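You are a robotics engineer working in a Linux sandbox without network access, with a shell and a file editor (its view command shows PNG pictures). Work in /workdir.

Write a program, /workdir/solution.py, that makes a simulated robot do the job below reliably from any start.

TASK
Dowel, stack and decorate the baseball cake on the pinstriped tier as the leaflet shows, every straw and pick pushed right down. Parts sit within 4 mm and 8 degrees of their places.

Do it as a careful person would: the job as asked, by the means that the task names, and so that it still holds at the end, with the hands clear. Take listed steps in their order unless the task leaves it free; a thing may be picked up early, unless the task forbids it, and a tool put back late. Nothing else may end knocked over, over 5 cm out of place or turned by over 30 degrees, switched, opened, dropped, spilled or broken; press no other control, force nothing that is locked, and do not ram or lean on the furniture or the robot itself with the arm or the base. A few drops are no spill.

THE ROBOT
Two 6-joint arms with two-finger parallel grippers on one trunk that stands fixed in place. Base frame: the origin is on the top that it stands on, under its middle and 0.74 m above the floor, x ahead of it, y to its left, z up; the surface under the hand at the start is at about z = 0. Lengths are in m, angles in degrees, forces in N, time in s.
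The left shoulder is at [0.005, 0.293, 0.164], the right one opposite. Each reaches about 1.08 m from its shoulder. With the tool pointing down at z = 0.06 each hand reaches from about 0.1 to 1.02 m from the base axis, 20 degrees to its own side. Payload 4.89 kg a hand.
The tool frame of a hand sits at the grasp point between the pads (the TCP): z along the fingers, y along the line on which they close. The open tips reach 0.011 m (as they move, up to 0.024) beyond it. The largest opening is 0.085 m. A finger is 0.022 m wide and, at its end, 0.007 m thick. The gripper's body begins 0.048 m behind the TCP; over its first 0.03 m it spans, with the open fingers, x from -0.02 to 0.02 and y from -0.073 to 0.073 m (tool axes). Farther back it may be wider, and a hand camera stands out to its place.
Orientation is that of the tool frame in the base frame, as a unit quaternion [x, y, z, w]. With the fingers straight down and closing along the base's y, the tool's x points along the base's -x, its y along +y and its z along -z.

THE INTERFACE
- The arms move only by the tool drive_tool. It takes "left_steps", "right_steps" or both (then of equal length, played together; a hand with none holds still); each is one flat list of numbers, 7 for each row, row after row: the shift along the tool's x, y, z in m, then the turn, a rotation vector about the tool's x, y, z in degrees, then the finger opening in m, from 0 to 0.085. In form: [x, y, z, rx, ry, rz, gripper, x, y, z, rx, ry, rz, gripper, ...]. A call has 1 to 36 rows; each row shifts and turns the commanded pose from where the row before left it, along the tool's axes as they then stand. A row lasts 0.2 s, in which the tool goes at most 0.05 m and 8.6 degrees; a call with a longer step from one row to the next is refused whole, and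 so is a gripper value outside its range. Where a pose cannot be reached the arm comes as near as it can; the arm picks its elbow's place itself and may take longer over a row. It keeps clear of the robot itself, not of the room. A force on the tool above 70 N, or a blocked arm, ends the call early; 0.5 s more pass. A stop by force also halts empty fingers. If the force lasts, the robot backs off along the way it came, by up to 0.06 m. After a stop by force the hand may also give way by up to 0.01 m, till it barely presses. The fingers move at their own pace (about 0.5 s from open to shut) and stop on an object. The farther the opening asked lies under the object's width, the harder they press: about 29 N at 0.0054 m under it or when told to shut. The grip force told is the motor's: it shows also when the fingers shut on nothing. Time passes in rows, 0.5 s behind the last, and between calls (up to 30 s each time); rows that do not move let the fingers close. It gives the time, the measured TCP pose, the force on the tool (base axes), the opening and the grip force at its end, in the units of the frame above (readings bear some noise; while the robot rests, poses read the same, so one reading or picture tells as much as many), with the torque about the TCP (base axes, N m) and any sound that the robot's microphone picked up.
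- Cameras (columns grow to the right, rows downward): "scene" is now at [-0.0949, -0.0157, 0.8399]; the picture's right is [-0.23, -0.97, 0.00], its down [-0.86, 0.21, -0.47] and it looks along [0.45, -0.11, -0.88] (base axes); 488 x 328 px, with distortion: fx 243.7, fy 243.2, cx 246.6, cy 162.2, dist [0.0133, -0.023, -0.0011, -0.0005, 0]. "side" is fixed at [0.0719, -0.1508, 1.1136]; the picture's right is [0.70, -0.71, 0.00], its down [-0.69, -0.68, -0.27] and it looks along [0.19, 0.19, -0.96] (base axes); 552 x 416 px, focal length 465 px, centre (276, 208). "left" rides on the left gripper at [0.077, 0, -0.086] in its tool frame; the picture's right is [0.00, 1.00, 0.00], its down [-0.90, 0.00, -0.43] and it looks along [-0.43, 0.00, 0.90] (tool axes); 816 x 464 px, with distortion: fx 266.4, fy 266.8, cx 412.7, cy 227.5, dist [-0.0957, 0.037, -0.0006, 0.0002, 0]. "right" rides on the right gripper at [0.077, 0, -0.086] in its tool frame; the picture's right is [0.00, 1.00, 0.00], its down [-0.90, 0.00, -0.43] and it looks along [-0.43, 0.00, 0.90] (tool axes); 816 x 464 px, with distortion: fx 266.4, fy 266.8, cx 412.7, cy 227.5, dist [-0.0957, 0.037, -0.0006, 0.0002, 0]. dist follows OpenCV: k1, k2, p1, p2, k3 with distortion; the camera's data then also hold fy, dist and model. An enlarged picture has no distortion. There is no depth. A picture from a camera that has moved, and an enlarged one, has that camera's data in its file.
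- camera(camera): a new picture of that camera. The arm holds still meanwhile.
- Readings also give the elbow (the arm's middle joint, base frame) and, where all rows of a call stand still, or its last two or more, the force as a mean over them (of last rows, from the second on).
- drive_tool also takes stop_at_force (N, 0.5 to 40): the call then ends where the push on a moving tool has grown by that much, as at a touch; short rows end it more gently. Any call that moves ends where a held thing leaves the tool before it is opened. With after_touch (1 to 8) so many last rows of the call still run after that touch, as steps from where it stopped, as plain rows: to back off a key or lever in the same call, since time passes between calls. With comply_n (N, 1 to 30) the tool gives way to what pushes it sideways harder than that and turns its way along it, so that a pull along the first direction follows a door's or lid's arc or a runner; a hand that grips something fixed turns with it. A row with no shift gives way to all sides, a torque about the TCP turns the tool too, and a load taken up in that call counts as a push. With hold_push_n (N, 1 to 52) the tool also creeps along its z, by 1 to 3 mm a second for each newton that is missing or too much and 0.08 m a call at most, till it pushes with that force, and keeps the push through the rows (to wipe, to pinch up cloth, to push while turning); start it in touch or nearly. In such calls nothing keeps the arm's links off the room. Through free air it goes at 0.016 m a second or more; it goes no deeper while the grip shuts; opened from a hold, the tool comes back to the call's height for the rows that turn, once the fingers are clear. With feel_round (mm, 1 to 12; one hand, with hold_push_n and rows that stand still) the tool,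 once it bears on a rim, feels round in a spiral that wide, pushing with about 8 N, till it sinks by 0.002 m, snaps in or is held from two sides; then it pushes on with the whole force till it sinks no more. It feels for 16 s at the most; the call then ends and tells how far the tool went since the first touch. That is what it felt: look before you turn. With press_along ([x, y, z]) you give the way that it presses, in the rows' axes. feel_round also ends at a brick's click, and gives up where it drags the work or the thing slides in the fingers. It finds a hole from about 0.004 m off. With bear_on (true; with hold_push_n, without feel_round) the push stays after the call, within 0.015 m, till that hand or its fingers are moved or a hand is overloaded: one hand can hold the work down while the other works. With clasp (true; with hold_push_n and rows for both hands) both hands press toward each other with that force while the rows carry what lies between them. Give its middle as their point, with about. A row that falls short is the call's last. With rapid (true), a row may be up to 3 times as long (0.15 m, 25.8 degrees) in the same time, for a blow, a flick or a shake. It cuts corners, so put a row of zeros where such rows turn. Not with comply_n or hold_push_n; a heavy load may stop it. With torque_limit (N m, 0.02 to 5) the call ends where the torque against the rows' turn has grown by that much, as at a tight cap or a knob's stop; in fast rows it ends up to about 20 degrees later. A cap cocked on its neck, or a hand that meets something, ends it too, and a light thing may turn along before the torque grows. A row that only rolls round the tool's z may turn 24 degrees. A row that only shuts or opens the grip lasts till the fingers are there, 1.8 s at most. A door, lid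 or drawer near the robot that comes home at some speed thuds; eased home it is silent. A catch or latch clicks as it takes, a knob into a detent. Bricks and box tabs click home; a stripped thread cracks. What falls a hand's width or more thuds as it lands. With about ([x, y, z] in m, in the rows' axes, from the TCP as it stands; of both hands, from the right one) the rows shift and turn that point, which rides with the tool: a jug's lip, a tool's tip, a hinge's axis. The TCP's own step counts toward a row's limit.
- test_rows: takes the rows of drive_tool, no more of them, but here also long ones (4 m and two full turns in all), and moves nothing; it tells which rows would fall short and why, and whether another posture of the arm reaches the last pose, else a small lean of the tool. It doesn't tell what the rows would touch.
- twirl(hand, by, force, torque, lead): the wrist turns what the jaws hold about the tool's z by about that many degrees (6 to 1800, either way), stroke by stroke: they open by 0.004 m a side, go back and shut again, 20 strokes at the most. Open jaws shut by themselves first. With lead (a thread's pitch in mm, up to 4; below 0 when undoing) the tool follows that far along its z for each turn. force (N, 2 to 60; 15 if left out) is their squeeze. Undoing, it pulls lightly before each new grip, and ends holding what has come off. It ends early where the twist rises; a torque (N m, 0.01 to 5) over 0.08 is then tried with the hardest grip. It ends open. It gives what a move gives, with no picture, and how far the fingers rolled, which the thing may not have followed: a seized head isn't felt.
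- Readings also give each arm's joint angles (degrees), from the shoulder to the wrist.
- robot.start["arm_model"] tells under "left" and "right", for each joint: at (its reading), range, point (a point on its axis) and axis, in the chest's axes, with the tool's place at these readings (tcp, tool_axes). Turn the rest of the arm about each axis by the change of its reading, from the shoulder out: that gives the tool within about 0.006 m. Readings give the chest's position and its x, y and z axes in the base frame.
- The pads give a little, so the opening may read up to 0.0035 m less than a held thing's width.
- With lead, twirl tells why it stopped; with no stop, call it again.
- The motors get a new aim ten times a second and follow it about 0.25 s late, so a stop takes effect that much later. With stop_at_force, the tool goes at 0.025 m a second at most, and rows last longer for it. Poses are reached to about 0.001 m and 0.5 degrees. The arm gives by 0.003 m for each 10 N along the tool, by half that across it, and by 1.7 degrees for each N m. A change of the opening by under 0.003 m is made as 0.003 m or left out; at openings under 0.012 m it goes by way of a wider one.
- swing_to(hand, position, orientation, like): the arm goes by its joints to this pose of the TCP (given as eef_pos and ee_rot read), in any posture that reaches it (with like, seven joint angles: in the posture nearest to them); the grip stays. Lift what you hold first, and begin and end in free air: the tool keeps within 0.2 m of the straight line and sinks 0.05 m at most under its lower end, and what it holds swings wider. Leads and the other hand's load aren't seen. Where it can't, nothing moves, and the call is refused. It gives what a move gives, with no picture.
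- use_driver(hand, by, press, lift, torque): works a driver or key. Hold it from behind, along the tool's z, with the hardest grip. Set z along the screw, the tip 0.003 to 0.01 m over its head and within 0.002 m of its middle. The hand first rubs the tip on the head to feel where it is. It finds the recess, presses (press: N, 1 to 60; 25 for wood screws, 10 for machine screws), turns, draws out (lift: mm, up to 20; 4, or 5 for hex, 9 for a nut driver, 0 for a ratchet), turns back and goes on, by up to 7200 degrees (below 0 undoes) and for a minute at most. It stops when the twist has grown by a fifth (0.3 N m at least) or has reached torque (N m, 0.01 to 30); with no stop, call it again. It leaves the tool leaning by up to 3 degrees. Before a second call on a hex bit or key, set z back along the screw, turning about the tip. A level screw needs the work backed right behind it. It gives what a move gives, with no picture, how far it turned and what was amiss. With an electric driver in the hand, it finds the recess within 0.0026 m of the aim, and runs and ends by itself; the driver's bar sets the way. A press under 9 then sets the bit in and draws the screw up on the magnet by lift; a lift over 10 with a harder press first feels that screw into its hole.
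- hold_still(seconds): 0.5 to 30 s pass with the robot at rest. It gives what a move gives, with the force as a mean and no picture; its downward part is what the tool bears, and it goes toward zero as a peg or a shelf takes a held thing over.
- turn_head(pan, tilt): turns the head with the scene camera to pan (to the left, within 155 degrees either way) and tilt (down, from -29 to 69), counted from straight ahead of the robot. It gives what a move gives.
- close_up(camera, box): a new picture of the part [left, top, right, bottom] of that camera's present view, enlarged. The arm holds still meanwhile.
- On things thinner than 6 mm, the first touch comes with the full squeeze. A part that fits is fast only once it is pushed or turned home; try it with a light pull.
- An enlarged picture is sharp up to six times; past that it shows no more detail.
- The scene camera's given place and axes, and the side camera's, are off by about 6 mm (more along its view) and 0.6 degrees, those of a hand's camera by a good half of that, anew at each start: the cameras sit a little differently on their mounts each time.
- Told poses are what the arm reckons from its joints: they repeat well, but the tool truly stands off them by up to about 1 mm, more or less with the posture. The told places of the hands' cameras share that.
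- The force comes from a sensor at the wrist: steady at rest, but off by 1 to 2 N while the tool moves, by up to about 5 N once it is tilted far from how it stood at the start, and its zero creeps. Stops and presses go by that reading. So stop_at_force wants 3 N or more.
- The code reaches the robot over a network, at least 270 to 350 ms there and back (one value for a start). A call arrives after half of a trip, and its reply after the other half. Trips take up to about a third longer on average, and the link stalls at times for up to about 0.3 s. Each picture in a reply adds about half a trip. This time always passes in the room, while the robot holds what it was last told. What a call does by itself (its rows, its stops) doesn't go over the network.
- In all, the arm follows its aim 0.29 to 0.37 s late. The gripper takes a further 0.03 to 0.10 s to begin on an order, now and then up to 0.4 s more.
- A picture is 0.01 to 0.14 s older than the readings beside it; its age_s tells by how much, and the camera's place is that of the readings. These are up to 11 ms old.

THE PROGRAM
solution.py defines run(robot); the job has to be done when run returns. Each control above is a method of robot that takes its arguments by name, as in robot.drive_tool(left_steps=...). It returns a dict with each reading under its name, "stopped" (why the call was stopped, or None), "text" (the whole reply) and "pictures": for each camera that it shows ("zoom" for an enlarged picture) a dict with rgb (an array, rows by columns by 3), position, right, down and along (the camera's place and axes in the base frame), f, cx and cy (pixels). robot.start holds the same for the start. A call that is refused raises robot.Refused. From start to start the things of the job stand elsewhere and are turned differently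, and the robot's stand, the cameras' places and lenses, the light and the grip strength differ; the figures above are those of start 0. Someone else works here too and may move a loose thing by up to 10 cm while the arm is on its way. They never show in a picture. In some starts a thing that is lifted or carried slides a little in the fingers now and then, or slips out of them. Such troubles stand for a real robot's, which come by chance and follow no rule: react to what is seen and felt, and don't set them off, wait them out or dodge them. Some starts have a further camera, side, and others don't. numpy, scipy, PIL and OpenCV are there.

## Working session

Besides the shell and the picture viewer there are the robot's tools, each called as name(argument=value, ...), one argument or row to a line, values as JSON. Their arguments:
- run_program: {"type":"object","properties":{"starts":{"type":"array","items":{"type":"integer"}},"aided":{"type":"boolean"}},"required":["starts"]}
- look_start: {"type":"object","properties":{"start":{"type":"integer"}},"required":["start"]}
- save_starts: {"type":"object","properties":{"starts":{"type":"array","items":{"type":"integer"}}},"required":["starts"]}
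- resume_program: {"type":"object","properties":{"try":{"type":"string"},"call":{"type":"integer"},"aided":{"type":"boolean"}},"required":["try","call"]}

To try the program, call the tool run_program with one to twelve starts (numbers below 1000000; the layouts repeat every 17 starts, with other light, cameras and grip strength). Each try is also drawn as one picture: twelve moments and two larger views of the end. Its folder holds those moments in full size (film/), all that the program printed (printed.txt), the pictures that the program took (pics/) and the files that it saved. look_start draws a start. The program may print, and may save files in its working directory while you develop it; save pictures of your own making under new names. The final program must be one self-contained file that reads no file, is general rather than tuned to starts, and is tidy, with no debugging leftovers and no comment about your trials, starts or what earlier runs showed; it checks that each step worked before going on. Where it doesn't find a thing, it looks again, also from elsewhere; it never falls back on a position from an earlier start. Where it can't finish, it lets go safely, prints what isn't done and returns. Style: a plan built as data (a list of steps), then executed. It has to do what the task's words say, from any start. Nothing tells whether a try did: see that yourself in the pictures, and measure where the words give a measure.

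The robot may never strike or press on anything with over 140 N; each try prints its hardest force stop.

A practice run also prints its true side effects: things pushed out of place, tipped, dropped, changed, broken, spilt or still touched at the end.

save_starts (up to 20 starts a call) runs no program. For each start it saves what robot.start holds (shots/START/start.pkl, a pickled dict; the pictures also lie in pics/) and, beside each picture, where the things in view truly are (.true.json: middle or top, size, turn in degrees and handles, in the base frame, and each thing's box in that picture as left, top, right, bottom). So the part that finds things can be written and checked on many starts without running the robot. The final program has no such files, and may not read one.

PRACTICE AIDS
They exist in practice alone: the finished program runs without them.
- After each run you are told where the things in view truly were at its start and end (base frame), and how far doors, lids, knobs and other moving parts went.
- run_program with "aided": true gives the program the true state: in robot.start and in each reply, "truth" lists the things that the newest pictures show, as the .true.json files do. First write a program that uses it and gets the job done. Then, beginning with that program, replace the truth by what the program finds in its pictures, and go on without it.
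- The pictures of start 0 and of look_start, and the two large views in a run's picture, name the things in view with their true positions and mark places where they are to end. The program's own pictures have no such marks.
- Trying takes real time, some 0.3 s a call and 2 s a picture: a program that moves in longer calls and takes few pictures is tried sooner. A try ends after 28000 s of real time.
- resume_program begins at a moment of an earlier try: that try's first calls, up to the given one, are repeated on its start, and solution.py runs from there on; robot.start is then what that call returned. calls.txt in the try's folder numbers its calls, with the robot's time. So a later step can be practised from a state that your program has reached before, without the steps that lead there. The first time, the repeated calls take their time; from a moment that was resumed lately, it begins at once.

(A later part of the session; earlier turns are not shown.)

```bash
cd /workdir; cat src/p1_arm.py; grep -h pinch runs/057*/log.txt | head -30; cat t_roll.py t_46.py
```

```text
import itertools
from contextlib import suppress
from dataclasses import astuple, dataclass, field, replace
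from functools import cached_property

import cv2
import numpy as np
from scipy.ndimage import maximum_filter1d
from scipy.optimize import least_squares, linear_sum_assignment
from scipy.signal import find_peaks
from scipy.spatial.transform import Rotation

UP = np.array([0.0, 0.0, 1.0])


class Trouble(Exception):
    """A step did not work out."""


class OutOfReach(Trouble):
    """No arm has a free posture for it."""


# ---------------------------------------------------------------- geometry

def wrap(degrees, period=360.0):
    return (degrees + period / 2) % period - period / 2


def heading(vector):
    return float(np.degrees(np.arctan2(vector[1], vector[0])))


def toward(degrees):
    return np.array([np.cos(np.radians(degrees)), np.sin(np.radians(degrees)), 0.0])


def unit(vector):
    return vector / np.linalg.norm(vector, axis=-1, keepdims=True)


def at_height(point, z):
    return np.array([point[0], point[1], z])


def apart(a, b):
    """Distance as seen from above."""
    return float(np.hypot(a[0] - b[0], a[1] - b[1]))


def turn(axis, degrees):
    return Rotation.from_euler(axis, degrees, degrees=True).as_matrix()


def fingers_down(yaw, tilt=0.0):
    """Tool axes with the camera on the side `yaw`; `tilt` raises the camera over the fingers."""
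    return turn('z', yaw) @ np.diag([1.0, -1.0, -1.0]) @ turn('y', tilt)


# ---------------------------------------------------------------- the arms

CAMERA = np.array([0.077, 0.0, -0.086])
HOUSING, UPPER_ARM, FOREARM, GRIPPER, LOAD = range(5)
LEAST_GAP = np.array([-0.001, 0.002, 0.002, 0.002, 0.002])


def finger_reach(opening):
    """How far the finger tips stand beyond the TCP."""
    return 0.024 - 0.013 * (opening / 0.085) ** 3


def gripper_balls(opening):
    """Balls (x, y, z, radius) that cover the gripper, in the tool frame."""
    tip, half = finger_reach(opening), opening / 2
    balls = [(0, 0, -0.065, 0.02), (-0.042, 0, -0.122, 0.02), (0.055, 0, -0.12, 0.022)]
    for side in (1, -1):
        balls += [(0, side * (half + 0.004), tip - 0.009, 0.011),
                  (0, side * (half + 0.005), tip - 0.026, 0.012),
                  (0, side * (half + 0.014), tip - 0.045, 0.018),
                  (0, side * (half / 2 + 0.035), -0.048, 0.019),
                  (0, side * 0.055, -0.073, 0.02), (0, side * 0.027, -0.068, 0.021),
                  (0.02, side * 0.02, -0.103, 0.02), (-0.02, side * 0.02, -0.103, 0.02),
                  (-0.046, side * 0.008, -0.096, 0.016), (0.083, side * 0.009, -0.103, 0.022)]
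    return np.array(balls)


class Arm:
    """Kinematics of one six-joint arm; the left one is the mirror image of the right."""

    SHOULDER = np.array([0.06, -0.42, 0.164])
    UPPER, FORE, SIDE, WRIST, TOOL = 0.425, 0.392, 0.134, 0.1, 0.242
    LOW = np.array([-165.0, -90.0, 10.0, -60.0, 15.0, -173.0])
    HIGH = np.array([165.0, 105.0, 159.0, 265.0, 165.0, 173.0])

    def __init__(self, name):
        self.name = name
        self.mirror = np.array([1.0, 1.0 if name == 'right' else -1.0, 1.0])
        self.berth = 0.0        # added to the size of the shoulder, which sweeps low over the bench

    @staticmethod
    def _plane(q1):
        zero = np.zeros_like(q1)
        return (np.stack([np.cos(q1), np.sin(q1), zero], -1),
                np.stack([-np.sin(q1), np.cos(q1), zero], -1))

    @staticmethod
    def _lean(out, angle):
        return np.sin(angle)[:, None] * out + np.cos(angle)[:, None] * UP

    def solve(self, positions, axes):
        """Joint angles for tool poses; NaN where a pose is out of reach."""
        positions = np.atleast_2d(positions) * self.mirror
        axes = np.broadcast_to(axes, (len(positions), 3, 3))
        x, z = axes[:, :, 0] * self.mirror, axes[:, :, 2] * self.mirror
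        wrist = positions - self.TOOL * z - self.SHOULDER
        radius = np.hypot(wrist[:, 0], wrist[:, 1])
        with np.errstate(invalid='ignore', divide='ignore'):
            q1 = np.arctan2(wrist[:, 1], wrist[:, 0]) - np.arcsin(self.SIDE / radius)
            out, side = self._plane(q1)
            q5 = np.arccos((z * side).sum(1))
            pitch = np.arctan2(-(z * out).sum(1), -z[:, 2])
            offset = self._lean(out, pitch + np.pi / 2)
            joint = wrist - self.WRIST * offset
            u, v = (joint * out).sum(1), joint[:, 2]
            q3 = np.arccos((u * u + v * v - self.UPPER ** 2 - self.FORE ** 2)
                           / (2 * self.UPPER * self.FORE))
            q2 = np.arctan2(u, v) - np.arctan2(self.FORE * np.sin(q3),
                                               self.UPPER + self.FORE * np.cos(q3))
            q6 = np.arctan2((x * np.cross(offset, z)).sum(1), -(x * offset).sum(1))
            q = np.degrees(np.stack([q1, q2, q3, q2 + q3 - pitch, q5, q6], 1))
            q[~(((q >= self.LOW) & (q <= self.HIGH)).all(1) & (radius > 0.185))] = np.nan
        return q

    def _chain(self, joints):
        """The links as (from, to, radius, group), and the tool pose, for the right arm."""
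        q1, q2, q3, q4, q5, q6 = np.radians(np.atleast_2d(joints)).T
        out, side = self._plane(q1)
        elbow = self.SHOULDER + self.UPPER * self._lean(out, q2)
        joint = elbow + self.FORE * self._lean(out, q2 + q3)
        offset = self._lean(out, q2 + q3 - q4 + np.pi / 2)
        wrist = joint + self.SIDE * side + self.WRIST * offset
        z = (np.sin(q5)[:, None] * self._lean(out, q2 + q3 - q4 + np.pi)
             + np.cos(q5)[:, None] * side)
        x = np.sin(q6)[:, None] * np.cross(offset, z) - np.cos(q6)[:, None] * offset
        root, top = self.SHOULDER + 0.138 * side, elbow + 0.138 * side
        links = [(self.SHOULDER + 0.05 * side, root, 0.06, 2, HOUSING),
                 (root, root, 0.083 + self.berth, 1, HOUSING),
                 (0.85 * root + 0.15 * top, top, 0.08, 7, UPPER_ARM),
                 (elbow + 0.007 * side, joint + 0.007 * side, 0.06, 9, FOREARM),
                 (joint - 0.01 * side, joint + self.SIDE * side, 0.052, 4, FOREARM),
                 (wrist - 0.11 * offset, wrist + 0.005 * offset, 0.05, 4, FOREARM),
                 (wrist - 0.02 * z, wrist + 0.122 * z, 0.044, 5, GRIPPER)]
        return links, wrist + self.TOOL * z, x, z

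    def poses(self, joints):
        _, tcp, x, z = self._chain(joints)
        x, z = x * self.mirror, z * self.mirror
        return tcp * self.mirror, np.stack([x, np.cross(z, x), z], -1)

    def body(self, joints, opening, load=None):
        """Balls that cover the arm and its load: centres for each posture, radii, groups."""
        links = self._chain(joints)[0]
        tcp, axes = self.poses(joints)
        centres, radii, groups = [], [], []
        for start, end, radius, count, group in links:
            share = np.linspace(0, 1, count)[:, None]
            centres.append((start[:, None] * (1 - share) + end[:, None] * share) * self.mirror)
            radii += [radius] * count
            groups += [group] * count
        for balls, group in ((gripper_balls(opening), GRIPPER), (load, LOAD)):
            if balls is not None:
                centres.append(tcp[:, None] + balls[:, :3] @ axes.transpose(0, 2, 1))
                radii += list(balls[:, 3])
                groups += [group] * len(balls)
        return np.concatenate(centres, 1), np.array(radii), np.array(groups)

    def distance(self, point):
        return apart(point, self.SHOULDER * self.mirror)

    def column(self):
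        """The fixed column under the shoulder, as a post."""
        x, y, z = self.SHOULDER * self.mirror
        return post((x, y), 0.066, z + 0.07)


# ---------------------------------------------------------------- the room

def post(centre, radius, top, foot=0.0, rounding=0.0):
    """An upright cylinder with rounded edges."""
    return (centre[0], centre[1], radius, foot, top, rounding)


def gap_to_posts(points, posts):
    if not len(posts):
        return np.full(points.shape[:-1], np.inf)
    x, y, radius, foot, top, rounding = np.array(posts, np.float32).T
    points = points.astype(np.float32)[..., None]
    across = np.hypot(points[..., 0, :] - x, points[..., 1, :] - y) - radius + rounding
    along = np.maximum(points[..., 2, :] - top, foot - points[..., 2, :]) + rounding
    gap = (np.hypot(np.maximum(across, 0), np.maximum(along, 0))
           + np.minimum(np.maximum(across, along), 0) - rounding)
    return gap.min(-1)


def gap_between(centres, radii, others, other_radii):
    """For each ball of each posture, the gap to the nearest of the other balls."""
    squares = ((centres ** 2).sum(-1)[..., None] + (others ** 2).sum(-1)[..., None, :]
               - 2 * centres @ np.swapaxes(others, -1, -2))
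    return (np.sqrt(np.maximum(squares, 0)) - other_radii).min(-1) - radii


MAST = [post((0.0, 0.0), 0.055, 0.1), post((-0.03, 0.0), 0.028, 0.25), post((-0.055, 0.0), 0.032, 0.5),
        post((-0.09, 0.0), 0.035, 0.75), post((-0.1, 0.0), 0.12, 1.0, foot=0.72)]


@dataclass
class Room:
    """The fixed surroundings, as limits beyond which the bench is not known to be free."""
    right_wall: float = -9.0
    leaflet_foot: float = 0.55
    leaflet_end: float = -9.0
    neighbour: float = 9.0

    def gap(self, points):
        return np.minimum(points[..., 2], self.side_gap(points))

    def side_gap(self, points):
        """The gap to all but the bench itself."""
        x, y, z = np.moveaxis(points, -1, 0)
        leaflet = np.maximum.reduce([0.89 * (self.leaflet_foot + 0.5 * z - x), z - 0.27,
                                     self.leaflet_end - y])
        tray = np.maximum.reduce([self.neighbour - y, 0.7 * (self.neighbour - y + z - 0.025),
                                  z - 0.085, 0.2 - x])
        kit = np.maximum.reduce([self.neighbour + 0.15 - y, z - 0.2, 0.22 - x])
        back_wall = min(self.leaflet_foot, 0.55) + 0.21
        return np.minimum.reduce([y - self.right_wall, back_wall - x, leaflet, tray, kit])


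def densely(path):
    """Postures close together along a path."""
    return np.concatenate([np.linspace(a, b, int(abs(b - a)[:5].max() / 1.5 + abs(b - a)[5] / 8) + 2)
                           for a, b in zip(path, path[1:])])


@dataclass
class Space:
    """Everything that one arm has to keep clear of."""
    arm: Arm
    room: Room
    posts: list
    other: tuple = None

    def gaps(self, joints, opening, load=None):
        """The smallest gap of each group of links in each posture; some count for less."""
        joints = np.atleast_2d(joints)
        gaps = np.full((len(joints), LOAD + 1), -1.0)
        valid = np.flatnonzero(np.isfinite(joints).all(1))
        for chunk in np.array_split(valid, len(valid) // 300 + 1):
            if len(chunk):
                gaps[chunk] = self._gaps(*self.arm.body(joints[chunk], opening, load))
        return gaps

    def _gaps(self, centres, radii, groups):
        gap = np.minimum(self.room.gap(centres), gap_to_posts(centres, self.posts + MAST)) - radii
        gap[:, groups == HOUSING] *= 2
        if self.other is not None:
            gap = np.minimum(gap, 0.6 * gap_between(centres, radii, *self.other) + 0.004)
        hand, trunk = groups >= GRIPPER, groups <= UPPER_ARM
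        own = np.minimum(
            gap_between(centres[:, hand], radii[hand], centres[:, trunk], radii[trunk]),
            gap_to_posts(centres[:, hand], [self.arm.column()]) - radii[hand])
        gap[:, hand] = np.minimum(gap[:, hand], 0.7 * own + 0.004)
        return np.stack([gap[:, groups == g].min(1, initial=1.0) for g in range(LOAD + 1)], 1)

    def shoulder_gap(self, start, goals):
        """The smallest gap that the shoulder passes when the first joint turns to each goal."""
        turns = np.arange(-180, 181)
        centres, radii, groups = self.arm.body([(start + t, 0, 90, 90, 90, 0) for t in turns], 0.0)
        housing = groups == HOUSING
        gap = 2 * (gap_to_posts(centres[:, housing], self.posts) - radii[housing]).min(1)
        passed = np.r_[np.minimum.accumulate(gap[180::-1])[:0:-1], np.minimum.accumulate(gap[180:])]
        passed = np.where(passed > gap[180] - 0.002, gap, passed)
        return np.interp(np.nan_to_num(goals) - start, turns, passed)

    def route(self, start, goal, opening, load=None):
        """A short list of postures with free straight joint moves between, and its spare room."""
        ends = self.gaps([start, goal], opening, load).min(0)
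        wanted = np.minimum(ends - 0.002, [0.015, 0.015, 0.02, 0.025, 0.02])
        legs = {}

        def leg(a, b):
            key = (a.tobytes(), b.tobytes())
            if key not in legs:
                legs[key] = self.gaps(densely([a, b]), opening, load).min(0)
            return legs[key]

        best, best_slack = None, -np.inf
        for path in self._paths(start, goal):
            gaps = np.min([leg(a, b) for a, b in zip(path, path[1:])], axis=0)
            slack = (gaps - wanted)[1:].min() + 0.2 * min(gaps[HOUSING] - wanted[HOUSING], 0)
            if slack > best_slack and (gaps >= np.minimum(wanted, LEAST_GAP)).all():
                best, best_slack = path, slack
                if slack >= 0:
                    break
        return best, best_slack

    def _paths(self, start, goal):
        """Ways to try, the shortest first: direct, raised at either end, turning separately."""
        paths = []
        for a, b in itertools.product([start] + self._above(start), [goal] + self._above(goal)):
            for middle in ([], [np.r_[b[0], a[1:]]], [np.r_[a[0], b[1:]]], [np.r_[a[:5], b[5]]],
                           [np.r_[b[:5], a[5]]]):
                path = [start, a, *middle, b, goal]
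                paths.append([q for i, q in enumerate(path) if i == 0 or q is not path[i - 1]])
        return sorted(paths, key=lambda p: sum(abs(b - a).max() + 5 for a, b in zip(p, p[1:])))

    def _above(self, joints):
        """Postures with the tool higher up than in this one, also drawn in or pushed out."""
        (tcp,), (axes,) = self.arm.poses(joints)
        out = unit(at_height(tcp - self.arm.SHOULDER * self.arm.mirror, 0))
        places = [tcp + rise * UP + shift * out for rise, shift in
                  ((0.06, 0), (0.14, 0), (0.25, 0), (0.1, -0.08), (0.2, -0.2), (0.15, 0.12))]
        return [q for q in self.arm.solve(places, axes) if np.isfinite(q).all()]
 567 pinch [ -0.4  -0.3 -26. ] 0.0801 18.2
 616 pinch [ -0.7   0.1 -28.8] 0.08 14.9
 701 pinch [ -0.5   0.  -26.5] 0.0795 14.9
 626 pinch [ -0.7   0.1 -25.8] 0.0815 12.8
 577 pinch [  0.4   0.1 -25.7] 0.08 15.5
 613 pinch [ -1.2  -0.1 -25.7] 0.0796 14.7
 726 pinch [ -0.2  -0.2 -27.7] 0.0803 14.2
 631 pinch [  0.4   0.2 -25.4] 0.0804 11.9
 586 pinch [ -0.9  -0.1 -24.2] 0.0815 13.3
 608 pinch [  0.3  -0.2 -26.1] 0.0803 14.1
 663 pinch [ -0.4   0.1 -25.9] 0.0803 17.1
from t_46 import *
import time
S.note=lambda *a: print('    ',*a)
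CASES=(('053_start58',(0.431,-0.683),140),('057_start81',(0.396,-0.17),155),('057_start65',(0.659,-0.585),167),('053_start67',(0.616,-0.124),143),('053_start58',(0.55,-0.52),140))
for d,pos,tilt in CASES:
  print(d,pos)
  for hd in (0,120,240):
    rig=rig_of('runs/'+d,'w_short_straw_3'); b=rig.the('ball'); b.foot=np.array([*pos,0]); b.toppled=-np.sin(np.radians(tilt))*S.toward(hd)+np.cos(np.radians(tilt))*S.UP
    t0=time.time()
    try: s=S.plan_stroke(rig,b); print("      ",type(s).__name__,((s.track()[0][[0,-1]]-s.middles[[0,-1]])*1000).round().tolist(),end="")
    except S.Trouble as t: print('    ',t,end='')
    print(' %.1fs'%(time.time()-t0))
from dv import *
exec(open('src/dev.py').read().split('def save_world')[1].join(['def save_world','']),S.__dict__)
class Robot:
    class Refused(Exception): pass
def rig_of(d,w):
    w=pickle.load(open(d+'/'+w+'.world','rb'))
    r=Robot(); r.start=pickle.load(open('shots/0/start.pkl','rb')); rig=S.Rig(r); S.load_world(rig,w); return rig
if __name__=='__main__':
    rig=rig_of('runs/038_start46','w_checking_the_cameras'); print(rig.room)
    ball=rig.the('ball'); h=rig.right
    for tilt in S.LOOK_TILTS:
        offset=-S.fingers_down(0,tilt)@(S.CAMERA+0.2*S.CLEAR_RAY)
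        visit=S.Visit(ball.top+offset[2]*S.UP,0.0,h.opening,[ball.top],aside=offset[0])
        axes=np.array([S.fingers_down(y,tilt) for y in S.ROUND_YAWS]); J=visit.postures(h.arm,axes)[:,0]
        g=h.space(partner=False).gaps(J,h.opening); i=g.min(1).argmax(); print(tilt,J[i].round(),g[i],h.space().shoulder_gap(h.joints[0],J[i:i+1,0]))
    print(h.joints)
```

```bash
cd /workdir; cat src/p4_view.py; grep -n "def fit_lying_ball" -B22 -A50 src/p5_find.py; cat runs/067*/log.txt | cut -c1-220; cat runs/068*/log.txt | cut -c1-220 | head -30
```

```text
# ---------------------------------------------------------------- cameras

CAMERA_AXES = np.array([[0.0, 1.0, 0.0], [-0.902, 0.0, -0.432], [-0.432, 0.0, 0.902]])
CLEAR_RAY = np.array([-np.sin(np.radians(10)), 0.0, np.cos(np.radians(10))])
TONES = np.array([[1 / 3, 1 / 3, 1 / 3], [1, 0, -1], [-0.5, 1, -0.5]], np.float32)
LIGHT, WARM, GREEN = range(3)
LOOK_TILTS = (10, 20, 0, 30, -10, 42, -22)


class View:
    """A hand camera's picture, with its geometry corrected by what is known of the mount."""

    def __init__(self, picture, hand):
        self.rgb = np.ascontiguousarray(picture['rgb'])
        self.focus = np.array([picture['f'], picture.get('fy', picture['f'])], float)
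        self.middle = np.array([picture['cx'], picture['cy']], float)
        self.lens = np.array(picture.get('dist', np.zeros(5)), float)
        self.told = (np.array(picture['position'], float),
                     np.array([picture['right'], picture['down'], picture['along']], float))
        self.tcp, self.name = hand.position, hand.name  # dev
        self.tool, self.grey = hand.axes, hand.grey
        self.remount(hand.mount)

    @cached_property
    def _logs(self):
        return np.log(cv2.GaussianBlur(self.rgb.astype(np.float32), (0, 0), 0.7) + 10) @ TONES.T

    def measure_grey(self):
        """The tones of the bench, from a wide picture's part that is clear of the fingers."""
        return np.median(self._logs[:len(self.rgb) * 5 // 9], axis=(0, 1))

    @cached_property
    def tones(self):
        """Brightness, warmth and greenness, as log ratios to the bench's grey."""
        return self._logs - self.grey

    def slopes(self, blur):
        """How the tones change to the right and downward, over one blur width."""
        smooth = cv2.GaussianBlur(self.tones * np.float32([1, 1, 1.5]), (0, 0), blur)
        return [slope * blur for slope in np.gradient(smooth, axis=(1, 0))]

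    def remount(self, mount):
        """Applies a shift (m) and a turn (rad) of the camera, both in the tool's axes."""
        self.origin = self.told[0] + self.tool @ mount[:3]
        self.axes = self.told[1] @ Rotation.from_rotvec(self.tool @ mount[3:]).as_matrix().T

    def project(self, points):
        local = (np.asarray(points, float) - self.origin) @ self.axes.T
        flat = local[..., :2] / np.maximum(local[..., 2:], 1e-3)
        square = np.minimum((flat ** 2).sum(-1, keepdims=True), 4.0)
        return self.middle + self.focus * flat * (1 + self.lens[0] * square + self.lens[1] * square ** 2)

    def rays(self, pixels):
        bent = flat = (np.asarray(pixels, float) - self.middle) / self.focus
        for _ in range(8):
            square = (flat ** 2).sum(-1, keepdims=True)
            flat = bent / (1 + self.lens[0] * square + self.lens[1] * square ** 2)
        return flat @ self.axes[:2] + self.axes[2]

    def on_level(self, pixels, z):
        rays = self.rays(pixels)
        return self.origin + rays * (z - self.origin[2]) / rays[..., 2:]

    def pixel_size(self, point):
        return float((point - self.origin) @ self.axes[2] / self.focus[0])

    def holds(self, points, border=2):
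        pixels = self.project(points)
        return ((pixels >= border) & (pixels < np.array(self.rgb.shape[1::-1]) - border)).all(-1)

    def clear_of_fingers(self, points):
        local = (points - self.origin) @ self.tool
        return local[..., 0] > -0.66 * local[..., 2]

    def sample(self, image, points):
        """The values of an image of this view where the points appear."""
        pixels = self.project(points).astype(np.float32)
        flat = pixels.reshape(-1, 2)
        table = np.resize(flat, (len(flat) // 1000 + 1, 1000, 2))
        values = cv2.remap(image, table, None, cv2.INTER_LINEAR, borderMode=cv2.BORDER_REPLICATE)
        return values.reshape(-1, *image.shape[2:])[:len(flat)].reshape(*pixels.shape[:-1], *image.shape[2:])


def picture(hand):
    return View(hand.rig.call('camera', camera=hand.name)['pictures'][hand.name], hand)


def close_up(hand, points, margin):
    """An enlarged picture that holds the points and `margin` metres around them."""
    lens = hand.rig.lenses[hand.name]
    axes = CAMERA_AXES @ hand.axes.T
    wide = View(dict(lens, position=hand.position + hand.axes @ CAMERA,
                     right=axes[0], down=axes[1], along=axes[2]), hand)
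    points = np.atleast_2d(points)
    pixels, pad = wide.project(points), margin / wide.pixel_size(points.mean(0))
    low, high = pixels.min(0) - pad, pixels.max(0) + pad
    size = np.array(wide.rgb.shape[1::-1], float)
    box = size * np.clip(((high - low) / size).max(), 1 / 6, 1)
    corner = np.clip((low + high - box) / 2, 0, size - box)
    return zoom(hand, [*corner, *(corner + box)])


def zoom(hand, box):
    reply = hand.rig.call('close_up', camera=hand.name, box=[int(round(v)) for v in box])
    return View(reply['pictures']['zoom'], hand)


def viewpoint(hand, target, distance, yaws, tilts, ignore, partner):
    """The cheapest posture that has the target in the part of the picture clear of the fingers."""
    best = (np.inf, None)
    for rank, tilt in enumerate(tilts):
        if best[0] <= rank:
            break
        offset = -fingers_down(0, tilt) @ (CAMERA + distance * CLEAR_RAY)
        visit = Visit(target + offset[2] * UP, 0.0, hand.opening, [target], aside=offset[0], unseen=ignore)
        axes = np.array([fingers_down(yaw, tilt) for yaw in yaws])
        joints = visit.postures(hand.arm, axes)[:, 0]
        cost = visit.costs(hand, axes, partner) + rank + np.nan_to_num(abs(joints - hand.joints)).max(1) / 100
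        if cost.min() < best[0]:
            best = (cost.min(), joints[cost.argmin()])
    return best


def go_and_look(hands, target, distance, yaws=ROUND_YAWS, tilts=LOOK_TILTS, ignore=()):
    """Takes one of the hands to where its camera sees the target, if need be from farther; gives that hand."""
    for distance in distance * np.array([1, 1.5, 2.2]):
        options = [(*viewpoint(hand, target, distance, yaws, tilts, ignore, False), hand) for hand in hands]
        for cost, joints, hand in sorted(options, key=lambda o: o[0] + 6 * o[2].arm.distance(target)):
            if np.isfinite(cost):
                hand.partner.make_way(np.linspace(hand.joints, joints, 8))
                cost, joints = viewpoint(hand, target, distance, yaws, tilts, ignore, True)
            if np.isfinite(cost) and hand.way_to(joints, partner=False)[0] is not None:
                hand.travel(joints)
                return hand
    raise OutOfReach('no camera can get there')
281-
282-    def bare(points):
283-        rays = points - view.origin
284-        crossing = view.origin + rays * (depth / (rays * tops).sum(-1))[..., None]
285-        covered = (depth > 0) & (np.linalg.norm(crossing - plate, axis=-1) < PLATE_RADIUS)
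286-        return ~covered & (((points - plate) * tops).sum(-1) > 0.003)
287-
288-    spokes, rounds = spokes_about(sight, 24)
289-    grazing = np.arccos(BALL_RADIUS / np.linalg.norm(middles[0] - view.origin))
290-    limb, *skin = (middles + BALL_RADIUS * (np.sin(angle) * spokes - np.cos(angle) * sight)
291-                   for angle in (grazing, 0.4, 0.75, 1.05))
292-    spokes, plate_rounds = spokes_about(tops, 24)
293-    rim, bore = plate + PLATE_RADIUS * spokes, plate + 0.0088 * spokes[:, ::2]
294-    rays, openness = unit(rim - view.origin), abs((sight * tops).sum(-1))
295-    shown = ((depth > 0) | (((rim - middles) * rays).sum(-1) < 0)
296-             | (np.linalg.norm(np.cross(rim - middles, rays), axis=-1) > BALL_RADIUS))
297-    parts = [(limb, rounds, bare(limb)), (rim, plate_rounds, shown * np.maximum(openness, 0.4)),
298-             (bore, plate_rounds[:, ::2], (depth > 0) * openness * np.ones(12))]
299-    skin = np.concatenate(skin, 1)
300-    return Outline(*(np.concatenate(part, 1) for part in zip(*parts))), skin, bare(skin)
301-
302-
303:def fit_lying_ball(view, foot):
304-    """The toppled ball that fits the picture best near this place, as (score, thing)."""
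305-    chance, pale = np.random.default_rng(0), icing(view)
306-    middles = foot + LYING_MIDDLE * UP + chance.uniform(-0.025, 0.025, (100, 3)) * [1, 1, 0]
307-    tops = np.zeros_like(middles)
308-    for count, spread, blur in ((12000, 0.3, 0.004), (5000, 0.2, 0.003), (2500, 0.1, 0.002),
309-                                (1000, 0.05, 0.001), (1000, 0.02, 0.001)):
310-        parents = chance.integers(len(middles), size=count)
311-        middles = middles[parents] + chance.normal(size=(count, 3)) * spread * [0.02, 0.02, 0]
312-        tops = unit(tops[parents] + chance.normal(size=(count, 3)) * spread)
313-        outline, skin, bare = lying_looks(view, middles, tops)
314-        edges = Edges(view, middles[0], blur).score(outline) * outline.weights.sum(1) / 40
315-        colour = ((view.sample(pale, skin) - 0.5 * bare) * (2 * bare - 1) * view.holds(skin)).mean(1)
316-        scores = (edges + colour) * (tops[:, 2] < 0.25)
317-        best = np.argsort(-scores)[:count // 60]
318-        middles, tops = middles[best], tops[best]
319-    note('lying', round(edges[best[0]], 2), round(colour[best[0]], 2), middles[0], tops[0])  # dev
320-    return scores[best[0]], Thing('ball', at_height(middles[0], 0), toppled=tops[0])
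321-
322-
323-def rack_outline(view, rack):
324-    corners = [rack.point((x * RACK_SIZE[0] / 2, y * RACK_SIZE[1] / 2, 0))
325-               for x, y in ((1, 1), (-1, 1), (-1, -1), (1, -1), (1, 1))]
326-    sides = list(zip(corners, corners[1:]))
327-    return joined(*(edge(a + RACK_TOP * UP, b + RACK_TOP * UP) for a, b in sides),
328-                  *(edge(a, b) for a, b in sides if np.cross(b - a, view.origin - a)[2] < 0))
329-
330-
331-def fit_rack(view, rack):
332-    """The rack as the edges of its top place it."""
333-    edges, fits = Edges(view, rack.foot, 0.0008), []
334-    for yaw in rack.yaw + np.arange(-4, 4.1, 0.5):
335-        shift, score = edges.slide(rack_outline(view, replace(rack, yaw=yaw)), 0.006, 0.001)
336-        fits.append((score, yaw, tuple(rack.foot + shift)))
337-    _, yaw, foot = max(fits)
338-    return replace(rack, foot=np.array(foot), yaw=yaw)
339-
340-
341-def colour_of(kind, tones):
342-    """How well the tones fit the colour of a kind of stick."""
343-    _, warm, green = np.moveaxis(tones, -1, 0)
344-    if kind == 'long straw':
345-        return ramp(warm, 0.25, -0.3)
346-    if kind in ('short straw', 'red pennant'):
347-        return ramp(green, -0.08, -0.3) * ramp(warm, *((1.0, 0.7) if kind == 'short straw' else (0.4, 0.7)))
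348-    if kind == 'rod':
349-        return ramp(abs(warm - 0.45), 0.3, 0.15) * ramp(green, 0.04, 0.07)
350-    if kind == 'candle':
351-        return ramp(warm, 0.6, 0.9) * ramp(abs(green - 0.07), 0.2, 0.12)
352-    return ramp(warm, 0.5, 0.8) * ramp(green, 0.13, 0.28)
353-
 594 topple 0.007086993679404258 [0.9077 0.3304 0.2588]
 604 ball [-0.5  0.6  0. ]
 623 pinch [  0.4  -0.  -22.3] 0.08 17.4
 649 measure ball 0.27 [-22.  10.]
 649 lying 0.18 0.29 [ 0.5402 -0.5364  0.0455] [-0.2361 -0.9639 -0.1229]
 654 measure ball 0.29 [-6. 22.]
 654 lying 0.32 0.34 [ 0.5354 -0.5492  0.0455] [ 0.7768  0.5587 -0.2906]
 659 measure ball 0.21 [-18. -24.]
 659 lying 0.35 0.32 [ 0.5349 -0.5493  0.0455] [ 0.7878  0.5018 -0.3572]
 659 ball [ 0.5349 -0.5493  0.    ] (111, -148) base[0.538, -0.546, 0.044] y1.0 t108 z[-0.021, 0.108]
 659 strokes [(67, 91), (122, 108)] [ 0.5011 -0.3861  0.032 ]
 659 stance right 0.3 0
 671 touch True [ 0.  -0.2 17.5] [0.4 0.2 0.5]
 682   part 41 24.1 [ 0.5 -0.2  0.1] base[0.579, -0.523, 0.039] y41.0 t167 z[-0.013, 0.092]
 691 measure ball 0.22 [ 4. -8.]
 691 lying 0.11 0.0 [ 0.5467 -0.4536  0.0455] [ 0.0267 -0.2992 -0.9538]
 696 measure ball 0.24 [ 8. -8.]
 696 lying 0.51 0.03 [ 0.5792 -0.5239  0.0455] [-0.093   0.2525 -0.9631]
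 702 measure ball 0.21 [ 4. -8.]
 702 lying 0.51 0.02 [ 0.5787 -0.5243  0.0455] [-0.1242  0.2363 -0.9637]
 702 ball [ 0.5787 -0.5243  0.    ] (165, -62) base[0.579, -0.523, 0.039] y41.0 t167 z[-0.013, 0.092]
 702 strokes [(74, 50), (58, 108)] [ 0.6509 -0.3887  0.032 ]
 702 stance right 0.3 0
 718 touch True [ 0.  -0.1  1.1] [0.5 0.2 0.1]
 724   part 23 7.5 [0.2 0.1 2.2] base[0.588, -0.498, 0.039] y37.0 t152 z[-0.023, 0.102]
 733 measure ball 0.29 [10. -4.]
 733 lying 0.51 0.07 [ 0.5906 -0.4985  0.0455] [-0.3173 -0.3151 -0.8944]
 738 measure ball 0.29 [10. 10.]
 738 lying 0.51 0.07 [ 0.591  -0.4986  0.0455] [-0.2904 -0.3371 -0.8955]
 738 ball [ 0.591  -0.4986  0.    ] (154, 49) base[0.588, -0.501, 0.04] y40.0 t154 z[-0.019, 0.099]
 738 strokes [(163, 45), (124, 108)] [ 0.4923 -0.3934  0.032 ]
 738 stance right 0.4 0
 756 touch True [-0.8 -0.6  0.6] [0.3 0.4 0.4]
 762   part 21 8.0 [ 0.4 -0.2  0.3] base[0.565, -0.498, 0.04] y33.0 t151 z[-0.017, 0.097]
 771 measure ball 0.24 [-10. -14.]
 771 lying 0.56 0.09 [ 0.5584 -0.5068  0.0455] [ 0.4164 -0.2406 -0.8767]
 777 measure ball 0.21 [-12.   6.]
 777 lying 0.61 0.08 [ 0.5587 -0.5068  0.0455] [ 0.4147 -0.2338 -0.8794]
 777 ball [ 0.5587 -0.5068  0.    ] (152, 151) base[0.56, -0.507, 0.039] y32.0 t154 z[-0.024, 0.103]
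 777 strokes [(75, 23), (121, 108)] [ 0.505  -0.3903  0.032 ]
 777 stance right 0.5 0
 794 touch True [ 0.7 -0.5  0.3] [0.  0.  0.4]
 798   part 11 6.4 [ 0.2 -0.1  0.1] base[0.566, -0.5, 0.039] y33.0 t154 z[-0.016, 0.095]
 807 measure ball 0.02 [  2. -16.]
 807 lying 0.6 0.08 [ 0.5635 -0.4996  0.0455] [ 0.3288 -0.3273 -0.8859]
 812 measure ball 0.07 [ 22. -18.]
 812 lying 0.62 0.1 [ 0.5633 -0.4997  0.0455] [ 0.3202 -0.3331 -0.8868]
 812 ball [ 0.5633 -0.4997  0.    ] (152, 134) base[0.564, -0.502, 0.039] y33.0 t154 z[-0.02, 0.099]
 812 strokes [(134, 120)] [ 0.4767 -0.4096  0.032 ]
 812 stance right 1.1 0
 836 touch True [ 0.4 -0.2 -3.9] [0.2 0.  0.1]
 843   part 24 23.7 [ 0.3 -0.6  0.5] base[0.51, -0.441, 0.043] y37.0 t104 z[-0.02, 0.106]
 594 topple 0.012289869427680969 [-0.9513 -0.1677  0.2588]
 604 ball [-0.5  0.4  0. ]
 622 pinch [ -0.4  -0.1 -21.2] 0.0808 18.0
 648 measure ball 0.27 [ 0. -6.]
 648 lying 0.62 0.03 [ 0.4568 -0.5648  0.0455] [-0.0597  0.2795 -0.9583]
 648 ball [ 0.4568 -0.5648  0.    ] (163, -78) base[0.455, -0.564, 0.039] y-22.0 t167 z[-0.013, 0.092]
 648 strokes [(8, 36), (-18, 108)] [ 0.5944 -0.5961  0.032 ]
 648 stance right 0.1 0
 665 touch True [ 0.1 -0.4 -0.3] [ 0.2 -0.3  0.6]
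 670   part 17 7.3 [0.3 0.1 1.5] base[0.47, -0.56, 0.039] y-27.0 t152 z[-0.021, 0.1]
 679 measure ball 0.3 [ 0. -2.]
 679 lying 0.47 0.07 [ 0.4713 -0.5612  0.0455] [-0.4579  0.1277 -0.8798]
 684 measure ball 0.3 [14. -2.]
 684 lying 0.41 0.1 [ 0.4722 -0.5609  0.0455] [-0.4381  0.1373 -0.8884]
 684 ball [ 0.4722 -0.5609  0.    ] (153, -17) base[0.469, -0.56, 0.04] y-27.0 t154 z[-0.019, 0.099]
 684 strokes [(28, 16), (-2, 108)] [ 0.5983 -0.5597  0.032 ]
 684 stance right 0.1 0
 699 touch True [-0.2  0.3  1.6] [0.2 0.2 0.3]
 703   part 8 7.4 [ 0.5 -0.1  1.8] base[0.471, -0.559, 0.039] y-28.0 t151 z[-0.023, 0.101]
 712 measure ball 0.29 [-18.  10.]
 712 lying 0.58 0.11 [ 0.4637 -0.5737  0.0455] [-0.2628  0.366  -0.8927]
 717 measure ball 0.29 [  8. -10.]
 717 lying 0.53 0.07 [ 0.4638 -0.5741  0.0455] [-0.247   0.3653 -0.8975]
 717 ball [ 0.4638 -0.5741  0.    ] (154, -56) base[0.461, -0.571, 0.039] y-18.0 t154 z[-0.024, 0.103]
 717 strokes [(32, 31), (-11, 108)] [ 0.5973 -0.5829  0.032 ]
 717 stance right 0.1 0
 734 touch True [ 0.4  0.  -1.1] [ 0.4 -0.3  0.2]
 739   part 15 7.4 [ 0.9 -0.8  2.4] base[0.473, -0.56, 0.04] y-29.0 t147 z[-0.024, 0.104]
 747 measure ball 0.25 [-22. -10.]
 747 lying 0.65 0.03 [ 0.4572 -0.5641  0.0455] [-0.1567  0.2529 -0.9547]
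```

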